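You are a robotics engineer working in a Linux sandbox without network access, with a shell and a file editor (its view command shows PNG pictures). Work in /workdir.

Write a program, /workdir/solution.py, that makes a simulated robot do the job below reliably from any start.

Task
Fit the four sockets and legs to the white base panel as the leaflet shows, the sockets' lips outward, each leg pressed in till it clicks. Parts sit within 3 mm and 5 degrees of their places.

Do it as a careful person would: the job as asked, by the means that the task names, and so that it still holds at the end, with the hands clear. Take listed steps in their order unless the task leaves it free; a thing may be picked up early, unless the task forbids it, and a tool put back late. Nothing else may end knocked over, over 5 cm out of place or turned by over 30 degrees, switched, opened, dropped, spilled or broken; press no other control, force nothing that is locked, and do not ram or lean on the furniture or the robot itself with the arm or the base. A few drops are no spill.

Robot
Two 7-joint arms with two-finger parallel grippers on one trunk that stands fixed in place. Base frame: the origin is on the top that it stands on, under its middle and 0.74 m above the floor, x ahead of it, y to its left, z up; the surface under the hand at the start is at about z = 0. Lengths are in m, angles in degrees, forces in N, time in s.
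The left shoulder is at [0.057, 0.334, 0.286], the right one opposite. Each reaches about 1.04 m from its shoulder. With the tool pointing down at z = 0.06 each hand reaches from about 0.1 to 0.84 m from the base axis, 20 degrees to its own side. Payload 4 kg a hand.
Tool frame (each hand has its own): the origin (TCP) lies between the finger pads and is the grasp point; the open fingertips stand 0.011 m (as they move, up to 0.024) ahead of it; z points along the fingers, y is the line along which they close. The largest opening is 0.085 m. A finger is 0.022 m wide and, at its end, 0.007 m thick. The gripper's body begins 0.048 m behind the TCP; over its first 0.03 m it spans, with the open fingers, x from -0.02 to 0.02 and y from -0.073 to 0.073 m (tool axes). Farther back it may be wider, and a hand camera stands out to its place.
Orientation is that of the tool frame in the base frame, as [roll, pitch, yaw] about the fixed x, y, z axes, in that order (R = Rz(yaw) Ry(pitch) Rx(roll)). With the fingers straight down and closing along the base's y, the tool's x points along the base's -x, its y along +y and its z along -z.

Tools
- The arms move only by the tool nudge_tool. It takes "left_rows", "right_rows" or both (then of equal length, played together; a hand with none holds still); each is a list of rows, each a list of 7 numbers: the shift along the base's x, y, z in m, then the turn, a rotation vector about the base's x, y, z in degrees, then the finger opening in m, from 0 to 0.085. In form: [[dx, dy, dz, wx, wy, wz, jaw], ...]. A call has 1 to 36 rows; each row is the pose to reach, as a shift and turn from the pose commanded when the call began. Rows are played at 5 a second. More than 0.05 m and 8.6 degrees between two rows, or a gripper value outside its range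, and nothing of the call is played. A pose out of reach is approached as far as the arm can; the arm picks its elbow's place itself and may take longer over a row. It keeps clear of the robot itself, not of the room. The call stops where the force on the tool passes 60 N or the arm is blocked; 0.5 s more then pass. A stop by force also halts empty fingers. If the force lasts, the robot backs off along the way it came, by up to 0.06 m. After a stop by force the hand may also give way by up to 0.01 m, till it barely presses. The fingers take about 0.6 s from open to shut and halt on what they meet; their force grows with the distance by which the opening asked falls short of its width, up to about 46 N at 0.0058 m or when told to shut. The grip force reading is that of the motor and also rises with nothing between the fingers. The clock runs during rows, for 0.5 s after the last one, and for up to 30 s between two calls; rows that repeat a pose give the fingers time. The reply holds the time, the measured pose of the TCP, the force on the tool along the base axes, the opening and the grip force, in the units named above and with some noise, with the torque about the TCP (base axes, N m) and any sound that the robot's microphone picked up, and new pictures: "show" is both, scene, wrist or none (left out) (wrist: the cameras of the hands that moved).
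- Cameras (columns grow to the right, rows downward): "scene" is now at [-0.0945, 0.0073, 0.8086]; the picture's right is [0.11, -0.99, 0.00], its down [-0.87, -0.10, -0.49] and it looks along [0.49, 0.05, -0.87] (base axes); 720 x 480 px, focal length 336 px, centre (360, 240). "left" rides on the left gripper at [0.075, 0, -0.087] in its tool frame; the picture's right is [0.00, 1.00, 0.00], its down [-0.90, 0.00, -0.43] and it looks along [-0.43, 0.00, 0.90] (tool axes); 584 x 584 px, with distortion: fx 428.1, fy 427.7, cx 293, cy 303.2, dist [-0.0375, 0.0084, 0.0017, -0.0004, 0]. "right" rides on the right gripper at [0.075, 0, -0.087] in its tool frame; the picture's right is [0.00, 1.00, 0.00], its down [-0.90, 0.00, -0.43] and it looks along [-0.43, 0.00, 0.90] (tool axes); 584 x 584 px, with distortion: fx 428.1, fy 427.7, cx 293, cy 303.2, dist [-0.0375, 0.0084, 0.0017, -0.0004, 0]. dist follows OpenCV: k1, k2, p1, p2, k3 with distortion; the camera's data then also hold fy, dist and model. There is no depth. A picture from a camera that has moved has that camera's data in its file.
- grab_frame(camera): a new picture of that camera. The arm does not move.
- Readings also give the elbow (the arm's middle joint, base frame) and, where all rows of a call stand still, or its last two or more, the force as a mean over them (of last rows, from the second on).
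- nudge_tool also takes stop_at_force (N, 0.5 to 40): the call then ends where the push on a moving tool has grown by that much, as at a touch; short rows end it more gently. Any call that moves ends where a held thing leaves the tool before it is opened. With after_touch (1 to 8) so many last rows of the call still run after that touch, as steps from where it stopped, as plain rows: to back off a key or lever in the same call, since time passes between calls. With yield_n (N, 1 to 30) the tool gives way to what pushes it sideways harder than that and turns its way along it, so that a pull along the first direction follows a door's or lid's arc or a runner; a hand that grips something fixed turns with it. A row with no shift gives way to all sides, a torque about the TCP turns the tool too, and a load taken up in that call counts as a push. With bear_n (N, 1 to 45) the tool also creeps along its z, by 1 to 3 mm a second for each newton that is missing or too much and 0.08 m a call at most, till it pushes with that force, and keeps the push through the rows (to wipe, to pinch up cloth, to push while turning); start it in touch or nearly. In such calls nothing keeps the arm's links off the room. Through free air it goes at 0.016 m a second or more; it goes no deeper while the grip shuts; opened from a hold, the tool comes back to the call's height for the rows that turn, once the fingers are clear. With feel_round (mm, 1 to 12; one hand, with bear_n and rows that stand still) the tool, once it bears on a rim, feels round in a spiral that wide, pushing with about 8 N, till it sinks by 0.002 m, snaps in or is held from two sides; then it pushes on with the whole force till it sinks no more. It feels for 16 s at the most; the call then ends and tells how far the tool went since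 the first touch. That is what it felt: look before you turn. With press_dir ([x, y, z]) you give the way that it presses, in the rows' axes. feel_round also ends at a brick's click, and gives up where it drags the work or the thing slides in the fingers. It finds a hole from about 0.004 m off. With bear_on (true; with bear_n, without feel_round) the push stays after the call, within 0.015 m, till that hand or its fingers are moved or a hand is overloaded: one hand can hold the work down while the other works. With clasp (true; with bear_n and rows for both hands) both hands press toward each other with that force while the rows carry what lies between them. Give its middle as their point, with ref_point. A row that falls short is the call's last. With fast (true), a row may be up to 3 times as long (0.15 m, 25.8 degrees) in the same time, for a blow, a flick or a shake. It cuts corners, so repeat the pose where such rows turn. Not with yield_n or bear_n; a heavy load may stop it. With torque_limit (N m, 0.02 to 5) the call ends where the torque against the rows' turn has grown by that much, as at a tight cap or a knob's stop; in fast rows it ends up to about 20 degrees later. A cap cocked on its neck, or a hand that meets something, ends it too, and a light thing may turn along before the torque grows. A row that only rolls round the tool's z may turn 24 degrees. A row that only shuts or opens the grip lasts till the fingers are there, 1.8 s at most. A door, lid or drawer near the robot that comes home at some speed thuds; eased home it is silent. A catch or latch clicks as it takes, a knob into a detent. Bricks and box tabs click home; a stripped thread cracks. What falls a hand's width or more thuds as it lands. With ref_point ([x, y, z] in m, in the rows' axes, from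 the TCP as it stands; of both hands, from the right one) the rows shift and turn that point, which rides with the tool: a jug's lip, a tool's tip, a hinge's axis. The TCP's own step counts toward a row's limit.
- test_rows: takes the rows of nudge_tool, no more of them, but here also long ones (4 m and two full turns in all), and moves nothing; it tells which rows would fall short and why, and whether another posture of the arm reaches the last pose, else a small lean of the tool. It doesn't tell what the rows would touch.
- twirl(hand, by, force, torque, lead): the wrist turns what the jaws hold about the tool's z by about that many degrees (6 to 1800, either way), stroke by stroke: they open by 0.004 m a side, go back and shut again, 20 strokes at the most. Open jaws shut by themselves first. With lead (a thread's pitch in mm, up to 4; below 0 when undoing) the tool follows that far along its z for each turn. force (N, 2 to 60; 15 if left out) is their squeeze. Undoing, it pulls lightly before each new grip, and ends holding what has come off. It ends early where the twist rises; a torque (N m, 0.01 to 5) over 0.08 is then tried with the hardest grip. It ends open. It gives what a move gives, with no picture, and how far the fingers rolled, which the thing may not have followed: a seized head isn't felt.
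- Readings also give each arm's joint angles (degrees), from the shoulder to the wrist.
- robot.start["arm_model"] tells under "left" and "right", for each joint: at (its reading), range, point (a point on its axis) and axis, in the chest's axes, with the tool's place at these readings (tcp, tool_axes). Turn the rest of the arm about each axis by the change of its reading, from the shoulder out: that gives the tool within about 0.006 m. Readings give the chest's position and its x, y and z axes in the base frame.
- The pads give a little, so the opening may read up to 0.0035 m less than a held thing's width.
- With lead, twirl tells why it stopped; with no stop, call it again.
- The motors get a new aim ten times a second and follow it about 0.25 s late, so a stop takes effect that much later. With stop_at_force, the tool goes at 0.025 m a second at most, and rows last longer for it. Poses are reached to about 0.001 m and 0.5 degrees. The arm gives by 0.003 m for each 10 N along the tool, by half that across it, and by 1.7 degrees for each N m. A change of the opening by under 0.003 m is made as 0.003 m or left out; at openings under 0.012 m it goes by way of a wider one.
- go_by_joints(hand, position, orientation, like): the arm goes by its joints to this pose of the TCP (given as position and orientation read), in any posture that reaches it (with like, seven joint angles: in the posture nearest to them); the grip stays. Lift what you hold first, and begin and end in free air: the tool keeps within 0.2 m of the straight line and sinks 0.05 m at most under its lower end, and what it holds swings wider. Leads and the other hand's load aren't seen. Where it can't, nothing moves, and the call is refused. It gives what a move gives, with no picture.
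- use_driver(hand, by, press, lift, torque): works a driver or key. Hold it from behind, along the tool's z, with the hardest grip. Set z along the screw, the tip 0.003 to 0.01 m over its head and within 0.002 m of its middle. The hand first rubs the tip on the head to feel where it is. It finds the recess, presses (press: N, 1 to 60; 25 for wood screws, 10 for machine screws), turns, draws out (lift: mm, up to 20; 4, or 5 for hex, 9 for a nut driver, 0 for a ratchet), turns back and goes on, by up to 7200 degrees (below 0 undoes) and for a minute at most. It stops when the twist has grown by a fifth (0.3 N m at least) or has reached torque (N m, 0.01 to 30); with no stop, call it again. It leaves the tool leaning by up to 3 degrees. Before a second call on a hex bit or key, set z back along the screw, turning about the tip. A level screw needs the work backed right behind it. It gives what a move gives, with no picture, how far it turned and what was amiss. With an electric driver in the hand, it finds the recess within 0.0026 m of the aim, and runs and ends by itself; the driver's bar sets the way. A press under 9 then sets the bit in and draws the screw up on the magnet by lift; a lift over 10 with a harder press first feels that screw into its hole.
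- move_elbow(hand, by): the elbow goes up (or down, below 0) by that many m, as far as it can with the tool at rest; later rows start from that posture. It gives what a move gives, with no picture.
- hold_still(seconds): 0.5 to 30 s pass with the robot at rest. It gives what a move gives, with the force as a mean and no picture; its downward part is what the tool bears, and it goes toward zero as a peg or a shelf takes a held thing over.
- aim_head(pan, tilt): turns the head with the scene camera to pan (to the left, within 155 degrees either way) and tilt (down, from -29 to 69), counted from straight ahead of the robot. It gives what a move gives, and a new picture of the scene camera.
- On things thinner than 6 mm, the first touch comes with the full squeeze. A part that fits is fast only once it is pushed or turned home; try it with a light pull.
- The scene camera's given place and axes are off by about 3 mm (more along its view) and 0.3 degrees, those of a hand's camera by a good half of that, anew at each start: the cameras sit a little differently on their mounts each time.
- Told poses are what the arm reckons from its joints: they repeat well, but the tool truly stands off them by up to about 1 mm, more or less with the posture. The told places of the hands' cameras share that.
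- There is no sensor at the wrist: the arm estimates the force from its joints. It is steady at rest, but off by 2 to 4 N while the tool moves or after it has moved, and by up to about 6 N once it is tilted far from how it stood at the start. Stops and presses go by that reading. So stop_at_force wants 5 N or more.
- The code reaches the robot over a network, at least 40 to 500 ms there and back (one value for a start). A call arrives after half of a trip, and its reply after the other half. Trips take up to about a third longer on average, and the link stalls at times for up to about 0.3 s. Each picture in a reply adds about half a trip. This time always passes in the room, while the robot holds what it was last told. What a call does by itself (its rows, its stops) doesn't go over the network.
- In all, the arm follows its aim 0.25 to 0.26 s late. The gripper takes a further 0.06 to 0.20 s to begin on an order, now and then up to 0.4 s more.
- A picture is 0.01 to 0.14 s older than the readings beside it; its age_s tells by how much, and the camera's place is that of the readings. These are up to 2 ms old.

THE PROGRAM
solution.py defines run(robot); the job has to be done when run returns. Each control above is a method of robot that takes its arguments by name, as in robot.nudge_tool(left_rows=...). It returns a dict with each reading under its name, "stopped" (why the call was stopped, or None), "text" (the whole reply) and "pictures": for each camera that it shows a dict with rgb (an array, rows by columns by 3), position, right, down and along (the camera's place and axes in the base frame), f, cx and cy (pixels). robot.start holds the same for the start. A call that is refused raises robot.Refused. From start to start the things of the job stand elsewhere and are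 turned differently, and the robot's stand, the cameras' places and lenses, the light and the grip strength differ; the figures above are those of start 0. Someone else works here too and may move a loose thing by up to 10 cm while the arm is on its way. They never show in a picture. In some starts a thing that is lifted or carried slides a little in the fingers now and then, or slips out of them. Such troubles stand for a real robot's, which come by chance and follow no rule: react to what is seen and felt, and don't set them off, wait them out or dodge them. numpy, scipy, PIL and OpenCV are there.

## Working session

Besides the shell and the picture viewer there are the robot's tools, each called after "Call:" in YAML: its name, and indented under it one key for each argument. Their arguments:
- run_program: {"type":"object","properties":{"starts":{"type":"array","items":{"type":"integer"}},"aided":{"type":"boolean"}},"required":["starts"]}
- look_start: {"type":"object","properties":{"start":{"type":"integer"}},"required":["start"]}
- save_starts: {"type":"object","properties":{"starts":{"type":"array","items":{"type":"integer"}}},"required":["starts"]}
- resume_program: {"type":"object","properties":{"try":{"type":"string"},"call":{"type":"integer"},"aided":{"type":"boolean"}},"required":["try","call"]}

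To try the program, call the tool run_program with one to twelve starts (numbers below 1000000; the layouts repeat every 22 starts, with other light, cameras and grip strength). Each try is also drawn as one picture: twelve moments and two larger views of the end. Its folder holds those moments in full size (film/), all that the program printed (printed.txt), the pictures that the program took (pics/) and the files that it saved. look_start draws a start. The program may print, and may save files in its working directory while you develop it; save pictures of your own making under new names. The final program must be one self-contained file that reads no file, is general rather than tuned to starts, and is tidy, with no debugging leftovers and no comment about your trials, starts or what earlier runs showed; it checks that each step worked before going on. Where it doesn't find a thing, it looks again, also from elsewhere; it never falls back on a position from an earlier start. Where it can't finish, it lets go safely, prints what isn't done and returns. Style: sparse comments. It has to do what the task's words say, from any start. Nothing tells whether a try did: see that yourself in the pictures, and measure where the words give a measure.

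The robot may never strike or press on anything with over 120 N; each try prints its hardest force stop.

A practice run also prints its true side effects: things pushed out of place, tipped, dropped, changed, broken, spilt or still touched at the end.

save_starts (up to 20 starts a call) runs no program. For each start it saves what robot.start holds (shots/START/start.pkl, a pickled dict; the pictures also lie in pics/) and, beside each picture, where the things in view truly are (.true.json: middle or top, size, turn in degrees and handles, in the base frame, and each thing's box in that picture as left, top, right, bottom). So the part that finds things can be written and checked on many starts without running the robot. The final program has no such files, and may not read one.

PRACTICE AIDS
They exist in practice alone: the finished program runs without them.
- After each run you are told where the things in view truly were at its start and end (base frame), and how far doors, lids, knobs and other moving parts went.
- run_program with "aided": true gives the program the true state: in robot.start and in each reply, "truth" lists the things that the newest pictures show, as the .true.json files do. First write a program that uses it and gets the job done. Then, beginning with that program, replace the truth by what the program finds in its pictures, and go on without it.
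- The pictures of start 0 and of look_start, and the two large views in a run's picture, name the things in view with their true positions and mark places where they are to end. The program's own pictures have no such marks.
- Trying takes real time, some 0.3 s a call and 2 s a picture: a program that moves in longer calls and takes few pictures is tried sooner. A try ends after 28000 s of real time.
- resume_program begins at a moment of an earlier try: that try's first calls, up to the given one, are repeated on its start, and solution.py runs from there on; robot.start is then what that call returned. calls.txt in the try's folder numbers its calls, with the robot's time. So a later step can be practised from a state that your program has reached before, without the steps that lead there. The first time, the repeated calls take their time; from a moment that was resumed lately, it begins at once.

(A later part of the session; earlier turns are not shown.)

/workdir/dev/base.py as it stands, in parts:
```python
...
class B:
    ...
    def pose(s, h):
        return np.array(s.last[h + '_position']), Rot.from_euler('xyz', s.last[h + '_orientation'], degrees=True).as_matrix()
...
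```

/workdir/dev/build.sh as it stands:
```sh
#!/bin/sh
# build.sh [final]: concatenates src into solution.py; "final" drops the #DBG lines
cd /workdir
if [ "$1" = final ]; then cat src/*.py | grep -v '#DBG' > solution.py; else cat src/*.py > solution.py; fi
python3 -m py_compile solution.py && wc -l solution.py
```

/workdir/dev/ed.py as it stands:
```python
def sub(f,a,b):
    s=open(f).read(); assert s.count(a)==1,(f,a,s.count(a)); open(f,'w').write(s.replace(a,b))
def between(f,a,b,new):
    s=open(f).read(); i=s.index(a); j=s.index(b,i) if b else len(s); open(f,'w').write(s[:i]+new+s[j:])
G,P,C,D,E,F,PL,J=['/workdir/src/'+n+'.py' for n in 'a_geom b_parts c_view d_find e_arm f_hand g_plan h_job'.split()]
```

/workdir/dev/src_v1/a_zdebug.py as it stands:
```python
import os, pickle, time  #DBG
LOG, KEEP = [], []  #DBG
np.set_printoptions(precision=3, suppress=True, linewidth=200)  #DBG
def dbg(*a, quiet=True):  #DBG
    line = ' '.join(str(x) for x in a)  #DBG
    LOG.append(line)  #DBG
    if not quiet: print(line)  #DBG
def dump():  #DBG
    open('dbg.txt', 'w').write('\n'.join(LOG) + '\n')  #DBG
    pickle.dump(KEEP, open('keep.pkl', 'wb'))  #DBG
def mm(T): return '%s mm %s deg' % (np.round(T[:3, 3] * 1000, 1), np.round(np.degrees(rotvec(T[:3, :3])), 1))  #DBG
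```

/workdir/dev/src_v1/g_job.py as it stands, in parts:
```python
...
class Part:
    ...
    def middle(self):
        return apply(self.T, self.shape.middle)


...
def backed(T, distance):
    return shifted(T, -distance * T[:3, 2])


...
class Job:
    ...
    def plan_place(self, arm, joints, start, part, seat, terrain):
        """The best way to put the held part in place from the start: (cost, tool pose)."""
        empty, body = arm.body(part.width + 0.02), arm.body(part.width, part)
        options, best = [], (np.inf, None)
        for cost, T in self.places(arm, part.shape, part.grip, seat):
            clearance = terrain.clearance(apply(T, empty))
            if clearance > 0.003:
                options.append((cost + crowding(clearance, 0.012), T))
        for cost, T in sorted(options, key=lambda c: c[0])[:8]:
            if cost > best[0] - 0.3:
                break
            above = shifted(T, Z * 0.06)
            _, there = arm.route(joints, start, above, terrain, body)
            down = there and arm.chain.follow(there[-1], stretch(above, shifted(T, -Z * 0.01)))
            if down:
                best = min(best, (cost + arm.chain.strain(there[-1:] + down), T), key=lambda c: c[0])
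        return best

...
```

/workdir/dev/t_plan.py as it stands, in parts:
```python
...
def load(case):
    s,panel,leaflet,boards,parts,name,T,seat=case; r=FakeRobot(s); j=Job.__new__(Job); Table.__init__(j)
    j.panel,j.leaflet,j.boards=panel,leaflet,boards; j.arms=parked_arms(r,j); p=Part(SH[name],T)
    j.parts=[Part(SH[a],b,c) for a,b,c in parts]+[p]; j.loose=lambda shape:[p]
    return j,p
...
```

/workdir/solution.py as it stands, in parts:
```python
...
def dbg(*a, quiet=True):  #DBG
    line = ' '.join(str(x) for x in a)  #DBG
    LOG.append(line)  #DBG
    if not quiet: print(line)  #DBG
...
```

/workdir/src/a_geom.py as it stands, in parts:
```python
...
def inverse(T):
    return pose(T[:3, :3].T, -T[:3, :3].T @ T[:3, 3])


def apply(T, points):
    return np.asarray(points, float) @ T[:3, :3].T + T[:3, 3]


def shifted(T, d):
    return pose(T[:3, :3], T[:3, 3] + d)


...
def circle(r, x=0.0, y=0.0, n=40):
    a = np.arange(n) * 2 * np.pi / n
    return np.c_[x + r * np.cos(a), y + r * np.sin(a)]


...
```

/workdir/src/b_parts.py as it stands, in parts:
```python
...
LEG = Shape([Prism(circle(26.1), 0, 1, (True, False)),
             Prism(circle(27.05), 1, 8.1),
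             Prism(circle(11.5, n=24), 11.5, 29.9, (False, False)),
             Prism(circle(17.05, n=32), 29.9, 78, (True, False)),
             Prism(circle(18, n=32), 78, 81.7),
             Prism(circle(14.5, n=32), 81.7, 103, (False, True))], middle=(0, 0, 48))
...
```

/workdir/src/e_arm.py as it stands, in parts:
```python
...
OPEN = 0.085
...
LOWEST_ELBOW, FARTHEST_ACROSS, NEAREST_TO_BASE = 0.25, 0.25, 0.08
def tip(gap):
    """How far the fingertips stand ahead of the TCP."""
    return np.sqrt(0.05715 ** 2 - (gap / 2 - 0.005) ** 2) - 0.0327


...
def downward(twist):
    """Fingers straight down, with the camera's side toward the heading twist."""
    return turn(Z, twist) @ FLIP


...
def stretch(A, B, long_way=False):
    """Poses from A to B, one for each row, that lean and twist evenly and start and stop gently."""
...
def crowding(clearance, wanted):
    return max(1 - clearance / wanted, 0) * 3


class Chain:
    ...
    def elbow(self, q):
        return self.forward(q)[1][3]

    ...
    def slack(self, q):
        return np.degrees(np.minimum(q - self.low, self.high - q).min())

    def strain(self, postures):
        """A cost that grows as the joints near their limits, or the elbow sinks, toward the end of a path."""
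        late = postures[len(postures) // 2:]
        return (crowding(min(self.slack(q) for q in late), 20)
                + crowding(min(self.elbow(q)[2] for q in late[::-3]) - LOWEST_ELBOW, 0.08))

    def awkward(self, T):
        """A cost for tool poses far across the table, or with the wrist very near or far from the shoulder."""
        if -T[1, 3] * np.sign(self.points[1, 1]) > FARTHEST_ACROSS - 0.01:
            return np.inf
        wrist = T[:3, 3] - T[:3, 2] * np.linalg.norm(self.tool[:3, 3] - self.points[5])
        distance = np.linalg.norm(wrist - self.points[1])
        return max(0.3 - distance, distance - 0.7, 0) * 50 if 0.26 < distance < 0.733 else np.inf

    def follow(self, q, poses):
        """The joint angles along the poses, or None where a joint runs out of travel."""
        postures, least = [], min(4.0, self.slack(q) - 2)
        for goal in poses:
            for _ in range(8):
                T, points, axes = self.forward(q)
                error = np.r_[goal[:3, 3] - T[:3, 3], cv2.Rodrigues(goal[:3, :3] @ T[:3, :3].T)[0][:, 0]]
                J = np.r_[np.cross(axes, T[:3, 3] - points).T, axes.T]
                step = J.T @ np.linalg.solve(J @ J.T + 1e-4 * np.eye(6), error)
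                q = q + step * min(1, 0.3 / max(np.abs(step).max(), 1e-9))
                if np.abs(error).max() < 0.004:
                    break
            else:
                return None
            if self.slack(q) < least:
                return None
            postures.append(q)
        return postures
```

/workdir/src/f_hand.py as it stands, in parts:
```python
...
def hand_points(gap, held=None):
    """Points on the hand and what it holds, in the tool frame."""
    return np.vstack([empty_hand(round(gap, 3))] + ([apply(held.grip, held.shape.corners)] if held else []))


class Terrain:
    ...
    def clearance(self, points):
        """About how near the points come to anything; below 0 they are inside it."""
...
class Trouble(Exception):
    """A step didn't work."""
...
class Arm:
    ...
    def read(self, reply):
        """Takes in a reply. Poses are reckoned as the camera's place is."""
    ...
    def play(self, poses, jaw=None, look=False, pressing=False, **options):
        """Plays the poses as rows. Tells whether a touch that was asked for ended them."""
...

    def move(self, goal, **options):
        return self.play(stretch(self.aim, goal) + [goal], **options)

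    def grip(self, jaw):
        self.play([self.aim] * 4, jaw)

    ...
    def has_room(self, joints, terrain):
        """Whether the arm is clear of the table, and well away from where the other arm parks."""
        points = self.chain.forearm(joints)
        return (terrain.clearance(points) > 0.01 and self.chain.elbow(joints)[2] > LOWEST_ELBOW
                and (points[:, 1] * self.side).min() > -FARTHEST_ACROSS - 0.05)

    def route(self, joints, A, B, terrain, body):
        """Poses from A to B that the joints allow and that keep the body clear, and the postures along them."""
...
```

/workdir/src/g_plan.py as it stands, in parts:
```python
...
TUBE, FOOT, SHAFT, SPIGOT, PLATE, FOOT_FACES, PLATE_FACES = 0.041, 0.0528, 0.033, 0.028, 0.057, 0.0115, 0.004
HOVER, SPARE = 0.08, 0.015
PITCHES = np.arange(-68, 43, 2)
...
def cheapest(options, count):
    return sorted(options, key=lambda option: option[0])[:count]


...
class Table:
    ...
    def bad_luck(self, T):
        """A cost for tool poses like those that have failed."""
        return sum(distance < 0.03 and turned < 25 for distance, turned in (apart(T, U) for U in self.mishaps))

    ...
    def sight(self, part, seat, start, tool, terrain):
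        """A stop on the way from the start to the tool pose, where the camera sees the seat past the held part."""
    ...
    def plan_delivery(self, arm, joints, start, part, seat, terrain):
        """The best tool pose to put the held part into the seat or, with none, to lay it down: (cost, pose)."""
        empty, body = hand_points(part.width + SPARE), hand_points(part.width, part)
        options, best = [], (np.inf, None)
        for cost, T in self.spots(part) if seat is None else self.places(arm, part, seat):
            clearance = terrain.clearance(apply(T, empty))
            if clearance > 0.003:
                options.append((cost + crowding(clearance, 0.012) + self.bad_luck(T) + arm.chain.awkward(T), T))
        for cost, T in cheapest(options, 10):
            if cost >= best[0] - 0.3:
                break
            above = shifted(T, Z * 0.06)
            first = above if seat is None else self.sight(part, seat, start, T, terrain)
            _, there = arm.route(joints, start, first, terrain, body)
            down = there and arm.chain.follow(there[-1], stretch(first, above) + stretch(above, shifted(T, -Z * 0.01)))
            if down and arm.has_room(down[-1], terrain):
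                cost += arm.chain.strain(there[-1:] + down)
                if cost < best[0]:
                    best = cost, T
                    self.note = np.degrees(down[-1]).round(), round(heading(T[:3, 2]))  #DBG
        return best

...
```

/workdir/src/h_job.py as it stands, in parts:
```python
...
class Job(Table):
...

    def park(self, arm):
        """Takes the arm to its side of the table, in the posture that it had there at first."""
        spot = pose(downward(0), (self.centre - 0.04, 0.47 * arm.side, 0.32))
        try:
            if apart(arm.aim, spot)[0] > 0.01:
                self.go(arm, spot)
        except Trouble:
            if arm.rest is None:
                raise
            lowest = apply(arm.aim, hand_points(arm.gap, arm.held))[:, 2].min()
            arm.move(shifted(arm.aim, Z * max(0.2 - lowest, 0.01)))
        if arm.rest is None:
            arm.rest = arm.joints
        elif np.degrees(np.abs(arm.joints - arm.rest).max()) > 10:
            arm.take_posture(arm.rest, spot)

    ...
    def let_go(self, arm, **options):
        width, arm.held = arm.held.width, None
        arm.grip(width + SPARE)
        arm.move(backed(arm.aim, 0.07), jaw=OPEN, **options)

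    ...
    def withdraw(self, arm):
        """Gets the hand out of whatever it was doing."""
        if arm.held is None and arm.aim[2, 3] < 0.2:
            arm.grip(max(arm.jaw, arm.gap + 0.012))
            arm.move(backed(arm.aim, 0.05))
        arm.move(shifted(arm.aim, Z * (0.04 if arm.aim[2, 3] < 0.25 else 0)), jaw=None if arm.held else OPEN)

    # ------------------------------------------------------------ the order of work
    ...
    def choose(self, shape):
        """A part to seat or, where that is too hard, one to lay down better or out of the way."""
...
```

```bash
cd /workdir; cat > /tmp/e.py <<'EOF'
exec(open('/workdir/dev/ed.py').read())
sub(E,'min(4.0, self.slack(q) - 2)','min(4.0, 0.6 * self.slack(q) - 0.1)')
sub(F,'''    def move(self, goal, **options):
        return self.play(stretch(self.aim, goal) + [goal], **options)
''','''    def straight_way(self, goal):
        """The postures on the straight way to the goal; None where a joint runs out or the elbow sinks too far."""
        postures = self.chain.follow(self.joints, stretch(self.aim, goal))
        lowest = min(LOWEST_ELBOW - 0.03, self.chain.elbow(self.joints)[2] - 0.002)
        return postures if postures and self.chain.elbow(postures[-1])[2] > lowest else None

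    def move(self, goal, **options):
        if not self.straight_way(goal):
            raise Trouble("the %s arm has no way there" % self.name)
        self.play(stretch(self.aim, goal) + [goal], **options)
''')
sub(PL,'HOVER, SPARE = 0.08, 0.015','HOVER, RETREAT, SPARE = 0.08, 0.07, 0.015')
sub(PL,'''                options.append((cost + crowding(clearance, 0.012) + self.bad_luck(T) + arm.chain.awkward(T), T))
''','''                cost += max(arm.chain.awkward(T), arm.chain.awkward(backed(T, RETREAT)))
                options.append((cost + crowding(clearance, 0.012) + self.bad_luck(T), T))
''')
sub(PL,'''            above = shifted(T, Z * 0.06)
''','''            above, away = shifted(T, Z * 0.06), backed(T, RETREAT)
''')
sub(PL,'''            if down and arm.has_room(down[-1], terrain):
                cost += arm.chain.strain(there[-1:] + down)
''','''            out = down and arm.chain.follow(down[-1], stretch(T, away) + stretch(away, shifted(away, Z * 0.08)))
            if out and all(arm.has_room(q, terrain) for q in down[-1:] + out[::3]):
                cost += max(arm.chain.strain(there[-1:] + down), arm.chain.strain(down[-len(out):] + out))
''')
sub(J,'arm.move(backed(arm.aim, 0.07), jaw=OPEN, **options)','arm.move(backed(arm.aim, RETREAT), jaw=OPEN, **options)')
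sub(J,'''            lowest = apply(arm.aim, hand_points(arm.gap, arm.held))[:, 2].min()
            arm.move(shifted(arm.aim, Z * max(0.2 - lowest, 0.01)))
''','''            while apply(arm.aim, hand_points(arm.gap, arm.held))[:, 2].min() < 0.18:
                self.rise(arm)
''')
sub(J,'''    def park(self, arm):
''','''    def rise(self, arm):
        """Lifts the hand a little: straight up, or aslant where that is easier on the joints."""
        terrain, body, ways = self.terrain(), hand_points(arm.gap, arm.held), []
        need = min(terrain.clearance(apply(arm.aim, body)), 0.012) - 0.002
        for aside in np.r_[[(0, 0)], circle(0.025, n=8)]:
            goal = shifted(arm.aim, np.r_[aside, 0.04])
            postures = arm.straight_way(goal)
            if postures and all(terrain.clearance(apply(T, body)) >= need for T in stretch(arm.aim, goal)):
                ways.append((arm.chain.strain(postures) + 30 * np.linalg.norm(aside), goal))
        if not ways:
            raise Trouble("the %s arm has no way up" % arm.name)
        arm.move(cheapest(ways, 1)[0][1])

    def park(self, arm):
''')
sub(J,'''            arm.move(backed(arm.aim, 0.05))
        arm.move(shifted(arm.aim, Z * (0.04 if arm.aim[2, 3] < 0.25 else 0)), jaw=None if arm.held else OPEN)
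''','''            back = backed(arm.aim, 0.05)
            if arm.straight_way(back) and np.isfinite(arm.chain.awkward(back)):
                arm.move(back)
        if arm.aim[2, 3] < 0.25:
            self.rise(arm)
        if arm.held is None:
            arm.grip(OPEN)
''')
EOF
python3 /tmp/e.py; grep -n "\.move(" src/*.py | cut -c1-140; grep -n "def circle" -A4 src/a_geom.py; grep -n "def shifted" -A3 src/a_geom.py; dev/build.sh; cat dev/fake.py | head -70; (python3 dev/t_whole.py 0 > /tmp/w0.txt 2>&1 & python3 dev/t_whole.py 1 > /tmp/w1.txt 2>&1; wait); cat /tmp/w0.txt /tmp/w1.txt | sed -E 's/ q2=[-0-9]+//g' | cut -c1-130
```

```text
src/a_zdebug.py:46:                    state['n'] += 1; arm.play(poses + [T]); arm.held = None; arm.grip(OPEN); dbg('SABOTAGE'); arm.move(sh
src/h_job.py:39:        arm.move(cheapest(ways, 1)[0][1])
src/h_job.py:262:        arm.move(shifted(arm.aim, Z * 0.06), look=True)
src/h_job.py:268:        arm.move(backed(arm.aim, RETREAT), jaw=OPEN, **options)
src/h_job.py:306:        arm.move(above(depth + 0.005))
src/h_job.py:352:        arm.move(shifted(arm.pose, Z * 0.04))
src/h_job.py:361:                arm.move(back)
85:def circle(r, x=0.0, y=0.0, n=40):
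86-    a = np.arange(n) * 2 * np.pi / n
87-    return np.c_[x + r * np.cos(a), y + r * np.sin(a)]
88-
89-
61:def shifted(T, d):
62-    return pose(T[:3, :3], T[:3, 3] + d)
63-
64-
1762 solution.py
# kinematics-only helpers; exec after lib.py
class FakeRobot:
    def __init__(s,n): s.start=pickle.load(open(f'/workdir/shots/{n}/start.pkl','rb')); s.truth=json.load(open(f'/workdir/shots/{n}/pics/000_scene.true.json'))['things']
def truth_table(r):
    t=Table()
    for th in r.truth:
        c=np.array(th['centre'])
        if 'panel' in th['name']: t.panel=pose(turn(Z,(th['yaw']+180)%180-90),[c[0],c[1],.018])
        if 'leaflet' in th['name']: t.leaflet=pose(turn(Z,th['yaw']-90)@UPRIGHT,[c[0],c[1],0])
        if th['name']=='plinth leg':
            a=-turn(Z,th['yaw']-90)@X; R=swing(Z,a); t.parts.append(Part(LEG,pose(R,c-a*.0525)))
    t.boards=boards_under([p.T for p in t.parts])
    return t
def set_arm(arm,q): arm.joints=q; arm.pose=arm.aim=arm.chain.forward(q)[0]
def swivel(chain,q,amount):
    T=chain.forward(q)[0]
    for _ in range(int(abs(amount)/2)):
        _,P,A=chain.forward(q); J=np.r_[np.cross(A,T[:3,3]-P).T,A.T]; n=np.linalg.svd(J)[2][-1]
        e=np.cross(A[:3],P[3]-P[:3]).T@n[:3]; n=n*np.sign(e[1])
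        q=chain.follow(q+n*np.radians(2)*np.sign(amount)*.42/np.linalg.norm(e)*.7,[T])[0]
    return q
import re
def parse_pose(l):
    v=[float(x) for x in re.findall(r'-?\d+\.?\d*',l[l.index('['):])][:6]; return rv(v[:3],v[3:])
def logged_table(run,n):
    r=FakeRobot(n); t=truth_table(r)
    for l in open(f'/workdir/runs/{run}/dbg.txt'):
        if l.startswith('== step'): break
        if l.startswith('found socket'): t.parts.append(Part(SOCKET,parse_pose(l)))
    return r,t
def parked_arms(r,t):
    arms=[Arm(r,'left',1),Arm(r,'right',-1)]
    for arm in arms:
        set_arm(arm,arm.route(arm.joints,arm.aim,pose(downward(0),(t.panel[0,3]-.04,.47*arm.side,.32)),t.terrain(),hand_points(OPEN))[1][-1]); arm.rest=arm.joints
    return arms
1 0.47 rS2 0.3 | lS1 0.1 | lS0 3.0 | rS3 0.1 | lL1 1.4 | rL3 1.0 | rL2 1.4 | lL0 2.1 14s
3 0.44 lS0 0.1 | rS2 0.6 | rS3 0.0 | lS1 0.4 | rL3 1.0 | lL1 1.0 | lL0 1.6 | rL2 1.5 11s
5 0.47 rS2 0.5 | lS0 1.3 | lS1 0.4 | rS3 3.0 | lL1 1.0 | rL3 1.0 | lL0 1.3 | rL2 1.8 14s
7 0.47 lS1 0.1 | rS2 0.1 | rS3 0.4 | lSNone 1.3 | lL1 1.0 | rL3 1.0 | lL0 1.5 | rL2 1.6 13s
9 0.49 lS0 0.1 | lS1 0.1 | rS2 0.0 | rS3 3.4 | lL1 1.1 | rL3 1.2 | rL2 1.6 | lL0 2.2 20s
11 0.45 lS1 1.2 | rS2 0.1 | lS0 0.2 | rS3 1.9 | lL1 1.2 | rL3 1.0 | rL2 1.5 | lL0 2.3 17s
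13 0.47 rS3 1.5 | lS0 0.1 | rS2 0.6 | lS1 4.6 | lL1 1.0 | rL3 1.0 | rL2 1.8 | lL0 1.4 18s
15 0.44 lS0 0.1 | rS2 0.4 | rS3 0.5 | lS1 0.3 | rL3 1.0 | lL1 1.0 | lL0 1.5 | rL2 1.5 12s
17 0.48 lS0 0.4 | rS2 1.1 | lS1 0.0 | rS3 1.2 | lL1 1.0 | rL3 1.0 | rL2 1.3 | lL0 2.5 15s
19 0.47 rS3 0.4 | lS0 0.0 | rS2 0.0 | lS1 0.0 | lL1 1.1 | rL3 2.2 | rL2 2.4 | lL0 3.2 17s
21 0.48 lS1 1.1 | rS3 0.4 | rS2 0.4 | lS0 2.7 | lL1 1.3 | rL3 1.0 | lL0 1.5 | rL2 1.6 14s
508 0.48 lS0 2.2 | rS2 1.7 | lS1 0.0 | rS3 0.0 | lL1 1.1 | rL3 1.3 | rL2 1.9 | lL0 2.6 16s
524 0.47 lS0 0.6 | lS1 1.4 | rS3 2.0 | rS2 4.6 | lL1 1.0 | rL3 1.7 | lL0 1.5 | rL2 2.0 20s
527 0.48 lS1 1.1 | rS3 0.4 | rS2 0.4 | lS0 2.7 | lL1 1.1 | rL3 1.0 | lL0 1.4 | rL2 1.6 13s
544 0.57 lS0 0.1 | rS2 0.0 | lS1 0.2 | rS3 0.0 | lL1 2.9 | rL2 2.8 | rL3 3.5 | lLNone 1.0 39s
2 0.48 lS0 2.1 | rS2 2.0 | lS1 0.0 | rS3 0.0 | lL1 1.1 | rL3 1.0 | rL2 1.5 | lL0 2.7 16s
4 0.47 rS2 0.4 | lS0 0.0 | lS1 0.0 | rS3 0.5 | lL1 2.0 | rL3 1.0 | rL2 1.4 | lL0 1.9 10s
6 0.47 lS1 1.0 | rS2 0.1 | lS0 0.0 | rS3 2.6 | rL3 2.0 | lL1 1.1 | rL2 1.8 | lL0 3.0 15s
8 0.47 lS1 1.1 | rS2 1.9 | lS0 0.0 | rS3 0.0 | lL1 1.8 | lL0 1.8 | rL3 2.7 | rL2 3.7 24s
10 0.47 rS2 1.4 | lS0 0.3 | lS1 0.8 | rS3 0.0 | lL1 1.0 | rL3 1.0 | lL0 1.6 | rL2 1.6 15s
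12 0.49 rS2 0.9 | lS0 0.0 | lS1 0.0 | rS3 0.0 | lL1 1.0 | rL3 1.0 | lL0 1.3 | rL2 1.3 13s
14 0.47 lS1 0.1 | rS3 1.5 | lS0 0.4 | rS2 0.4 | lL1 1.6 | rL3 1.0 | rL2 1.3 | lL0 1.7 14s
16 0.57 lS0 0.1 | rS2 0.0 | lS1 0.2 | rS3 0.0 | rL3 3.0 | rL2 2.5 | lL0 3.3 | lL1 3.8 24s
18 0.47 lS0 0.6 | lS1 1.4 | rS3 2.0 | rS2 3.8 | lL1 1.0 | rL3 1.8 | lL0 1.6 | rL2 2.4 21s
20 0.47 lS0 0.2 | rS2 0.1 | lS1 0.4 | rS3 1.5 | lL1 1.0 | rL3 1.1 | rL2 2.0 | lL0 2.7 17s
22 0.47 lS0 0.0 | rS2 1.2 | rS3 0.2 | lS1 0.9 | lL1 1.0 | rL3 1.0 | lL0 1.5 | rL2 2.0 14s
513 0.47 lS1 0.2 | rS2 0.1 | rS3 0.4 | lSNone 1.3 | lL1 1.0 | rL3 1.0 | lL0 1.5 | rL2 1.6 15s
526 0.47 lS0 0.2 | rS2 0.1 | lS1 0.4 | rS3 1.5 | lL1 1.0 | rL3 1.1 | lL0 1.5 | rL2 2.0 17s
539 0.45 lS1 1.6 | rS2 0.1 | lS0 0.2 | rS3 2.0 | lL1 1.1 | rL3 1.0 | lL0 1.9 | rL2 1.5 14s
554 0.47 rS2 0.4 | lS0 0.0 | lS1 0.0 | rS3 0.5 | lL1 1.8 | rL3 1.0 | rL2 1.8 | lL0 2.2 16s
```

```bash
cd /workdir; cat dev/t_plan.py
```

```text
exec(open('/workdir/dev/lib.py').read()); exec(open('/workdir/dev/fake.py').read())
SH={'socket':SOCKET,'leg':LEG}
def load(case):
    s,panel,leaflet,boards,parts,name,T,seat=case; r=FakeRobot(s); j=Job.__new__(Job); Table.__init__(j)
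    j.panel,j.leaflet,j.boards=panel,leaflet,boards; j.arms=parked_arms(r,j); p=Part(SH[name],T)
    j.parts=[Part(SH[a],b,c) for a,b,c in parts]+[p]; j.loose=lambda shape:[p]
    return j,p
if __name__=='__main__':
  cases=pickle.load(open(f'/workdir/dev/cases{sys.argv[1]}.pkl','rb')); res={}
  for i,case in enumerate(cases):
    if len(sys.argv)>2 and str(i) not in sys.argv[2:]: continue
    j,p=load(case); LOG.clear(); t0=time.time(); ch=j.choose(p.shape)
    kind='none' if not ch else ('lay' if ch[2] is None else 'direct'); res[p.name,kind]=res.get((p.name,kind),0)+1
    costs=[float(l.split('+')[1].split()[0]) for l in LOG if l.startswith('plan')]
    if kind=='none' or min(costs)>6 or len(sys.argv)>2: print(sys.argv[1],i,p.name,kind,p.middle(),'z-axis',p.T[:3,2].round(2),'x.z %.2f'%p.T[2,0],'cost %.1f'%min(costs+[99]),ch and ch[4],'%.0fs'%(time.time()-t0),flush=True)
  print(res)
```

```bash
cd /workdir; cat > dev/t_after.py <<'EOF'
# fallen poses: plan, then check kinematically that the arm gets on to the press and home after the delivery
__name__='x'; exec(open('/workdir/dev/t_plan.py').read())
cases=pickle.load(open(f'/workdir/dev/cases{sys.argv[1]}.pkl','rb')); res={}
for i,case in enumerate(cases):
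    j,p=load(case); ch=j.choose(p.shape); kind='none'
    if ch:
        arm,p,seat,grip,w=ch; kind='lay' if seat is None else 'direct'; p.grip,p.width=grip,w
        G=p.T@inverse(grip); hover,lifted=backed(G,HOVER),shifted(G,Z*.06); others=j.terrain(p)
        q=arm.route(arm.joints,arm.aim,hover,j.terrain(),hand_points(OPEN))[1][-1]; q=arm.chain.follow(q,stretch(hover,G)+stretch(G,lifted))[-1]
        _,T=j.plan_delivery(arm,q,lifted,p,seat,others); above=shifted(T,Z*.06); first=above if seat is None else j.sight(p,seat,lifted,T,others)
        q=arm.route(q,lifted,first,others,hand_points(w,p))[1][-1]; away=backed(T,RETREAT)
        Q=arm.chain.follow(q,stretch(first,above)+stretch(above,T)+stretch(T,away)); q=Q[-1]; p.T=T@grip; p.seat=seat; terrain=j.terrain()
        home=arm.route(q,away,pose(downward(0),(j.panel[0,3]-.04,.47*arm.side,.32)),terrain,hand_points(OPEN))[0]
        press=True
        if p.shape is LEG and seat is not None:
            press=any(arm.route(q,away,pose(downward(t),j.home(LEG,seat)[:3,3]+Z*(tip(0)+.025)),terrain,hand_points(OPEN))[0] for t in range(0,360,30))
        if not home or not press or arm.chain.slack(q)<8: print(sys.argv[1],i,p.name,kind,'home',bool(home),'press',bool(press),np.degrees(q).round(),flush=True)
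    else: print(sys.argv[1],i,p.name,'NONE',p.middle(),flush=True)
    res[p.name,kind]=res.get((p.name,kind),0)+1
print(res)
EOF
(python3 dev/t_after.py 1 > /tmp/p1.txt 2>&1 & python3 dev/t_after.py 2 > /tmp/p2.txt 2>&1; wait); cat /tmp/p1.txt /tmp/p2.txt | cut -c1-150
```

```text
1 7 socket lay home False press True [-35.  71. -46. 113. 128. -31. -29.]
{('socket', 'direct'): 23, ('leg', 'direct'): 42, ('socket', 'lay'): 10, ('leg', 'lay'): 10}
2 46 socket lay home False press True [  33.   45.  -55.  119.  -91.  -73. -140.]
{('leg', 'direct'): 39, ('socket', 'lay'): 13, ('leg', 'lay'): 13, ('socket', 'direct'): 22}
```

```bash
cd /workdir; dev/build.sh; sed -i 's/^DROP, TUMBLE, ODD, GIVEUP = .*/DROP, TUMBLE, ODD, GIVEUP = 0.45, 0.3, 0.1, 0  #DBG/' solution.py; grep -n "^DROP" solution.py src/a_zdebug.py
```

```text
1762 solution.py
solution.py:204:DROP, TUMBLE, ODD, GIVEUP = 0.45, 0.3, 0.1, 0  #DBG
src/a_zdebug.py:18:DROP, TUMBLE, ODD, GIVEUP = 0.0, 0.0, 0.0, 0  #DBG
```

Call:
run_program:
  starts: [1030,1116,1115,1121,1103,1107]

```text
start 1030: the program ran to its end; ended at 1057 s after 327 calls; force stops 0; side effects: none; picture: runs/032_start1030/film.png
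truly, at the start (base frame, m): cabinet base panel middle [0.465, 0.0, 0.009], turned 90.0 degrees; leg socket middle [0.331, -0.428, 0.021], turned -72.0 degrees; leg socket middle [0.333, -0.278, 0.021], turned 92.0 degrees; leg socket middle [0.356, 0.241, 0.021], turned 175.0 degrees; leg socket middle [0.304, 0.369, 0.021], turned -115.0 degrees; plinth leg middle [0.568, -0.403, 0.041], turned 89.0 degrees; plinth leg middle [0.57, -0.313, 0.041], turned 89.0 degrees; plinth leg middle [0.55, 0.295, 0.041], turned 90.0 degrees; plinth leg middle [0.55, 0.385, 0.041], turned 90.0 degrees; leg parts board middle [0.48, 0.34, 0.02], turned 90.0 degrees; leg parts board middle [0.499, -0.357, 0.02], turned 89.0 degrees; leg leaflet middle [0.177, -0.012, 0.133], turned 93.0 degrees
truly, at the end (base frame, m): cabinet base panel middle [0.465, 0.0, 0.009], turned 90.0 degrees; leg socket middle [0.38, -0.166, 0.028], turned -90.0 degrees; leg socket middle [0.55, -0.167, 0.028], turned -90.0 degrees; leg socket middle [0.38, 0.166, 0.028], turned 90.0 degrees; leg socket middle [0.55, 0.166, 0.028], turned 90.0 degrees; plinth leg middle [0.38, -0.15, 0.079], turned -144.0 degrees; plinth leg middle [0.55, -0.15, 0.079], turned -91.0 degrees; plinth leg middle [0.38, 0.15, 0.079], turned 22.0 degrees; plinth leg middle [0.55, 0.15, 0.079], turned 25.0 degrees; leg parts board middle [0.499, -0.357, 0.02], turned 89.0 degrees; leg parts board middle [0.48, 0.34, 0.02], turned 90.0 degrees
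Trouble: tumbled
Trouble: the socket left the fingers
Trouble: the leg left the fingers
Trouble: the leg left the fingers
Trouble: the leg isn't where it was
Trouble: the leg left the fingers
Done: four sockets and four legs are in.

start 1116: the program ran to its end; ended at 960 s after 313 calls; force stops 0; side effects: none; picture: runs/032_start1116/film.png
truly, at the start (base frame, m): cabinet base panel middle [0.574, -0.019, 0.009], turned 89.0 degrees; leg socket middle [0.592, -0.518, 0.021], turned -49.0 degrees; leg socket middle [0.483, -0.396, 0.035], turned -136.0 degrees; leg socket middle [0.542, 0.21, 0.025], turned 153.0 degrees; leg socket middle [0.431, 0.273, 0.021], turned -93.0 degrees; plinth leg middle [0.613, -0.422, 0.041], turned 79.0 degrees; plinth leg middle [0.63, -0.333, 0.041], turned 79.0 degrees; plinth leg middle [0.665, 0.275, 0.041], turned 89.0 degrees; plinth leg middle [0.666, 0.365, 0.041], turned 89.0 degrees; leg leaflet middle [0.247, -0.017, 0.133], turned 100.0 degrees; leg parts board middle [0.553, -0.365, 0.02], turned 79.0 degrees; leg parts board middle [0.596, 0.321, 0.02], turned 89.0 degrees
truly, at the end (base frame, m): cabinet base panel middle [0.574, -0.019, 0.009], turned 89.0 degrees; leg socket middle [0.656, -0.187, 0.028], turned -91.0 degrees; leg socket middle [0.486, -0.183, 0.028], turned -91.0 degrees; leg socket middle [0.492, 0.15, 0.028], turned 89.0 degrees; leg socket middle [0.663, 0.146, 0.028], turned 89.0 degrees; plinth leg middle [0.486, -0.167, 0.079], turned -69.0 degrees; plinth leg middle [0.656, -0.17, 0.079], turned 131.0 degrees; plinth leg middle [0.662, 0.13, 0.079], turned -1.0 degrees; plinth leg middle [0.492, 0.133, 0.079], turned -1.0 degrees; leg parts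 board middle [0.553, -0.365, 0.02], turned 79.0 degrees; leg parts board middle [0.596, 0.321, 0.02], turned 89.0 degrees
Trouble: tumbled
Trouble: tumbled
Trouble: tumbled
Trouble: the socket left the fingers
Trouble: the leg left the fingers
Done: four sockets and four legs are in.

start 1115: the program ran to its end; ended at 770 s after 268 calls; force stops 0; side effects: none; picture: runs/032_start1115/film.png
truly, at the start (base frame, m): cabinet base panel middle [0.444, -0.025, 0.009], turned 89.0 degrees; leg socket middle [0.372, -0.409, 0.035], turned 179.0 degrees; leg socket middle [0.389, -0.244, 0.026], turned 147.0 degrees; leg socket middle [0.384, 0.19, 0.027], turned -131.0 degrees; leg socket middle [0.399, 0.403, 0.03], turned -37.0 degrees; plinth leg middle [0.524, -0.411, 0.041], turned 89.0 degrees; plinth leg middle [0.525, -0.321, 0.041], turned 89.0 degrees; plinth leg middle [0.532, 0.269, 0.041], turned 89.0 degrees; plinth leg middle [0.533, 0.359, 0.041], turned 89.0 degrees; leg parts board middle [0.463, 0.315, 0.02], turned 89.0 degrees; leg leaflet middle [0.181, 0.022, 0.133], turned 89.0 degrees; leg parts board middle [0.455, -0.365, 0.02], turned 89.0 degrees
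truly, at the end (base frame, m): cabinet base panel middle [0.444, -0.025, 0.009], turned 89.0 degrees; leg socket middle [0.527, -0.193, 0.028], turned -90.0 degrees; leg socket middle [0.357, -0.19, 0.028], turned -91.0 degrees; leg socket middle [0.361, 0.142, 0.028], turned 89.0 degrees; leg socket middle [0.531, 0.14, 0.028], turned 89.0 degrees; plinth leg middle [0.358, -0.174, 0.079], turned -169.0 degrees; plinth leg middle [0.527, -0.176, 0.079], turned -125.0 degrees; plinth leg middle [0.53, 0.124, 0.079], turned 23.0 degrees; plinth leg middle [0.36, 0.126, 0.079], turned 14.0 degrees; leg parts board middle [0.455, -0.365, 0.02], turned 89.0 degrees; leg parts board middle [0.463, 0.315, 0.02], turned 89.0 degrees
Trouble: the socket left the fingers
Trouble: the leg left the fingers
Trouble: the leg left the fingers
Done: four sockets and four legs are in.

start 1121: the program ran to its end; ended at 872 s after 312 calls; force stops 0; side effects: none; picture: runs/032_start1121/film.png
truly, at the start (base frame, m): cabinet base panel middle [0.482, 0.021, 0.009], turned 88.0 degrees; leg socket middle [0.616, -0.197, 0.021], turned 24.0 degrees; leg socket middle [0.397, -0.24, 0.021], turned 175.0 degrees; leg socket middle [0.65, 0.181, 0.021], turned -92.0 degrees; leg socket middle [0.335, 0.408, 0.031], turned -30.0 degrees; plinth leg middle [0.551, -0.4, 0.041], turned 92.0 degrees; plinth leg middle [0.548, -0.31, 0.041], turned 92.0 degrees; plinth leg middle [0.55, 0.295, 0.041], turned 90.0 degrees; plinth leg middle [0.55, 0.385, 0.041], turned 90.0 degrees; leg parts board middle [0.48, 0.34, 0.02], turned 90.0 degrees; leg parts board middle [0.48, -0.357, 0.02], turned 92.0 degrees; leg leaflet middle [0.173, -0.009, 0.133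], turned 92.0 degrees
truly, at the end (base frame, m): cabinet base panel middle [0.482, 0.021, 0.009], turned 88.0 degrees; leg socket middle [0.402, 0.19, 0.028], turned 88.0 degrees; leg socket middle [0.391, -0.142, 0.028], turned -92.0 degrees; leg socket middle [0.572, 0.185, 0.028], turned 88.0 degrees; leg socket middle [0.561, -0.147, 0.028], turned -92.0 degrees; plinth leg middle [0.392, -0.126, 0.079], turned 22.0 degrees; plinth leg middle [0.562, -0.131, 0.079], turned 154.0 degrees; plinth leg middle [0.571, 0.169, 0.079], turned 22.0 degrees; plinth leg middle [0.401, 0.174, 0.079], turned -80.0 degrees; leg parts board middle [0.48, -0.357, 0.02], turned 92.0 degrees; leg parts board middle [0.48, 0.34, 0.02], turned 90.0 degrees
Trouble: tumbled
Trouble: tumbled
Trouble: the socket left the fingers
Trouble: the leg left the fingers
Trouble: the leg left the fingers
Done: four sockets and four legs are in.

start 1103: the program ran to its end; ended at 893 s after 315 calls; force stops 0; side effects: none; picture: runs/032_start1103/film.png
truly, at the start (base frame, m): cabinet base panel middle [0.438, -0.025, 0.009], turned 88.0 degrees; leg socket middle [0.561, -0.479, 0.021], turned -16.0 degrees; leg socket middle [0.397, -0.295, 0.035], turned 180.0 degrees; leg socket middle [0.392, 0.202, 0.025], turned 165.0 degrees; leg socket middle [0.335, 0.445, 0.021], turned 136.0 degrees; plinth leg middle [0.55, -0.385, 0.041], turned 90.0 degrees; plinth leg middle [0.55, -0.295, 0.041], turned 90.0 degrees; plinth leg middle [0.532, 0.267, 0.041], turned 88.0 degrees; plinth leg middle [0.535, 0.357, 0.041], turned 88.0 degrees; leg parts board middle [0.48, -0.34, 0.02], turned 90.0 degrees; leg parts board middle [0.463, 0.314, 0.02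], turned 88.0 degrees; leg leaflet middle [0.168, 0.007, 0.133], turned 89.0 degrees
truly, at the end (base frame, m): cabinet base panel middle [0.438, -0.025, 0.009], turned 88.0 degrees; leg socket middle [0.518, -0.194, 0.028], turned -92.0 degrees; leg socket middle [0.348, -0.189, 0.028], turned -92.0 degrees; leg socket middle [0.358, 0.144, 0.028], turned 88.0 degrees; leg socket middle [0.528, 0.138, 0.028], turned 88.0 degrees; plinth leg middle [0.348, -0.172, 0.079], turned -170.0 degrees; plinth leg middle [0.518, -0.178, 0.079], turned 154.0 degrees; plinth leg middle [0.528, 0.122, 0.079], turned 21.0 degrees; plinth leg middle [0.357, 0.127, 0.079], turned -40.0 degrees; leg parts board middle [0.48, -0.34, 0.02], turned 90.0 degrees; leg parts board middle [0.463, 0.314, 0.02], turned 88.0 degrees
Trouble: tumbled
Trouble: the socket left the fingers
Trouble: tumbled
Trouble: tumbled
Trouble: the leg left the fingers
Trouble: the leg left the fingers
Done: four sockets and four legs are in.

start 1107: the program ran to its end; ended at 991 s after 348 calls; force stops 0; side effects: none; picture: runs/032_start1107/film.png
truly, at the start (base frame, m): cabinet base panel middle [0.465, 0.0, 0.009], turned 90.0 degrees; leg socket middle [0.365, -0.413, 0.035], turned -145.0 degrees; leg socket middle [0.376, -0.264, 0.031], turned -65.0 degrees; leg socket middle [0.329, 0.292, 0.029], turned 84.0 degrees; leg socket middle [0.534, 0.224, 0.025], turned 5.0 degrees; plinth leg middle [0.553, -0.399, 0.041], turned 88.0 degrees; plinth leg middle [0.556, -0.309, 0.041], turned 88.0 degrees; plinth leg middle [0.55, 0.295, 0.041], turned 90.0 degrees; plinth leg middle [0.55, 0.385, 0.041], turned 90.0 degrees; leg parts board middle [0.485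, -0.352, 0.02], turned 88.0 degrees; leg parts board middle [0.48, 0.34, 0.02], turned 90.0 degrees; leg leaflet middle [0.155, -0.014, 0.133], turned 90.0 degrees
truly, at the end (base frame, m): cabinet base panel middle [0.465, 0.0, 0.009], turned 90.0 degrees; leg socket middle [0.55, -0.166, 0.028], turned -90.0 degrees; leg socket middle [0.38, -0.166, 0.028], turned -90.0 degrees; leg socket middle [0.38, 0.166, 0.028], turned 90.0 degrees; leg socket middle [0.55, 0.166, 0.028], turned 90.0 degrees; plinth leg middle [0.38, -0.15, 0.079], turned 180.0 degrees; plinth leg middle [0.55, -0.15, 0.079], turned 31.0 degrees; plinth leg middle [0.38, 0.15, 0.079], turned -91.0 degrees; plinth leg middle [0.55, 0.15, 0.079], turned 1.0 degrees; leg parts board middle [0.485, -0.352, 0.02], turned 88.0 degrees; leg parts board middle [0.48, 0.34, 0.02], turned 90.0 degrees
Trouble: the leg left the fingers
Trouble: tumbled
Trouble: the leg left the fingers
Trouble: the leg left the fingers
Trouble: the leg left the fingers
Done: four sockets and four legs are in.
```

```bash
cd /workdir; rm -rf dev/src_v9; cp -r src dev/src_v9; grep -c "leant\|out of reach\|blocked" runs/032*/dbg.txt | tr '\n' ' '; echo; python3 - <<'EOF'
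import glob,re,numpy as np
for f in sorted(glob.glob('runs/032*/dbg.txt')):
    Q=np.array([[float(x) for x in m.split(',')] for m in re.findall(r' q \[([-\d, ]+)\]\n',open(f).read())])
    print(f[5:18],'max |q2| %d  max q4 %d  max |q6| %d'%(abs(Q[:,1]).max(),Q[:,3].max(),abs(Q[:,5]).max()))
EOF
dev/build.sh final; awk 'length>120' solution.py | wc -l; grep -n -i "dbg\|print(\|open(\|pickle\|truth\|sabot\|start [0-9]\|trial" solution.py; grep -n "#" solution.py | cut -c1-140; sed -n 1,30p solution.py; python3 -m pyflakes solution.py 2>&1 | head; python3 - <<'EOF'
import ast,re
s=open('/workdir/solution.py').read(); t=ast.parse(s)
names=[n.name for n in ast.walk(t) if isinstance(n,(ast.FunctionDef,ast.ClassDef))]
for n in t.body:
    if isinstance(n,ast.Assign): names+=[x.id for x in ast.walk(n.targets[0]) if isinstance(x,ast.Name)]
print('unused:',[n for n in set(names) if len(re.findall(r'\b%s\b'%n,s))<2])
EOF
```

```text
runs/032_start1030/dbg.txt:0 runs/032_start1103/dbg.txt:0 runs/032_start1107/dbg.txt:0 runs/032_start1115/dbg.txt:0 runs/032_start1116/dbg.txt:0 runs/032_start1121/dbg.txt:0 
032_start1030 max |q2| 86  max q4 131  max |q6| 111
032_start1103 max |q2| 87  max q4 128  max |q6| 111
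032_start1107 max |q2| 85  max q4 140  max |q6| 106
032_start1115 max |q2| 87  max q4 126  max |q6| 100
032_start1116 max |q2| 93  max q4 126  max |q6| 110
032_start1121 max |q2| 86  max q4 126  max |q6| 110
1669 solution.py
0
1647:            print("Trouble: %s" % trouble)
1665:        print("Not done: " + ", ".join(missing) if missing else "Done: four sockets and four legs are in.")
16:# ---------------------------------------------------------------- poses
83:# ---------------------------------------------------------------- shapes of the parts
187:# Socket frame: origin under the plate on the tube's axis, x toward the lip, z up the tube.
196:# Leg frame: origin in the middle of the foot's sole, z toward the spigot.
205:# Panel frame: origin in the middle of the top face, y along the long side.
212:# Board frame: origin on the table under its middle, x toward the feet of its two legs.
217:# The leaflet's stand is a wedge; its outline stands upright once it is turned by UPRIGHT.
221:# Room that is left to the shelves beside the robot, in the base frame.
226:# ---------------------------------------------------------------- pictures and model fitting
413:# ---------------------------------------------------------------- finding things
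640:# ---------------------------------------------------------------- arms
774:# The gripper's body, the two camera housings and the wrist, in the tool frame.
955:# ---------------------------------------------------------------- planning
959:# The fingers' gap on each feature. Only the first three hold a part fit for seating.
1206:# ---------------------------------------------------------------- the job
1210:PATIENCE = 14  # steps without progress
1223:    # ------------------------------------------------------------ moving
1260:    # ------------------------------------------------------------ looking
1438:    # ------------------------------------------------------------ handling
1555:    # ------------------------------------------------------------ the order of work
"""Fit four sockets and four legs to a cabinet base panel."""
import copy
import functools
import re

import cv2
import numpy as np
from scipy import sparse
from scipy.spatial.transform import Rotation

MM = 0.001
X, Y, Z = np.eye(3)
FLIP = np.diag([1.0, -1.0, -1.0])


# ---------------------------------------------------------------- poses

def unit(v):
    v = np.asarray(v, float)
    return v / np.maximum(np.linalg.norm(v, axis=-1, keepdims=True), 1e-12)


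def from_rotvec(w):
    return cv2.Rodrigues(np.array(w, float))[0]


def rotvec(R):
    return Rotation.from_matrix(R).as_rotvec()


python3.13: No module named pyflakes
unused: ['run']
```

```bash
cd /workdir; cp solution.py dev/final_v9.py; md5sum solution.py
```

```text
b9ddf683754cda9003c8d18b159a4d05  solution.py
```

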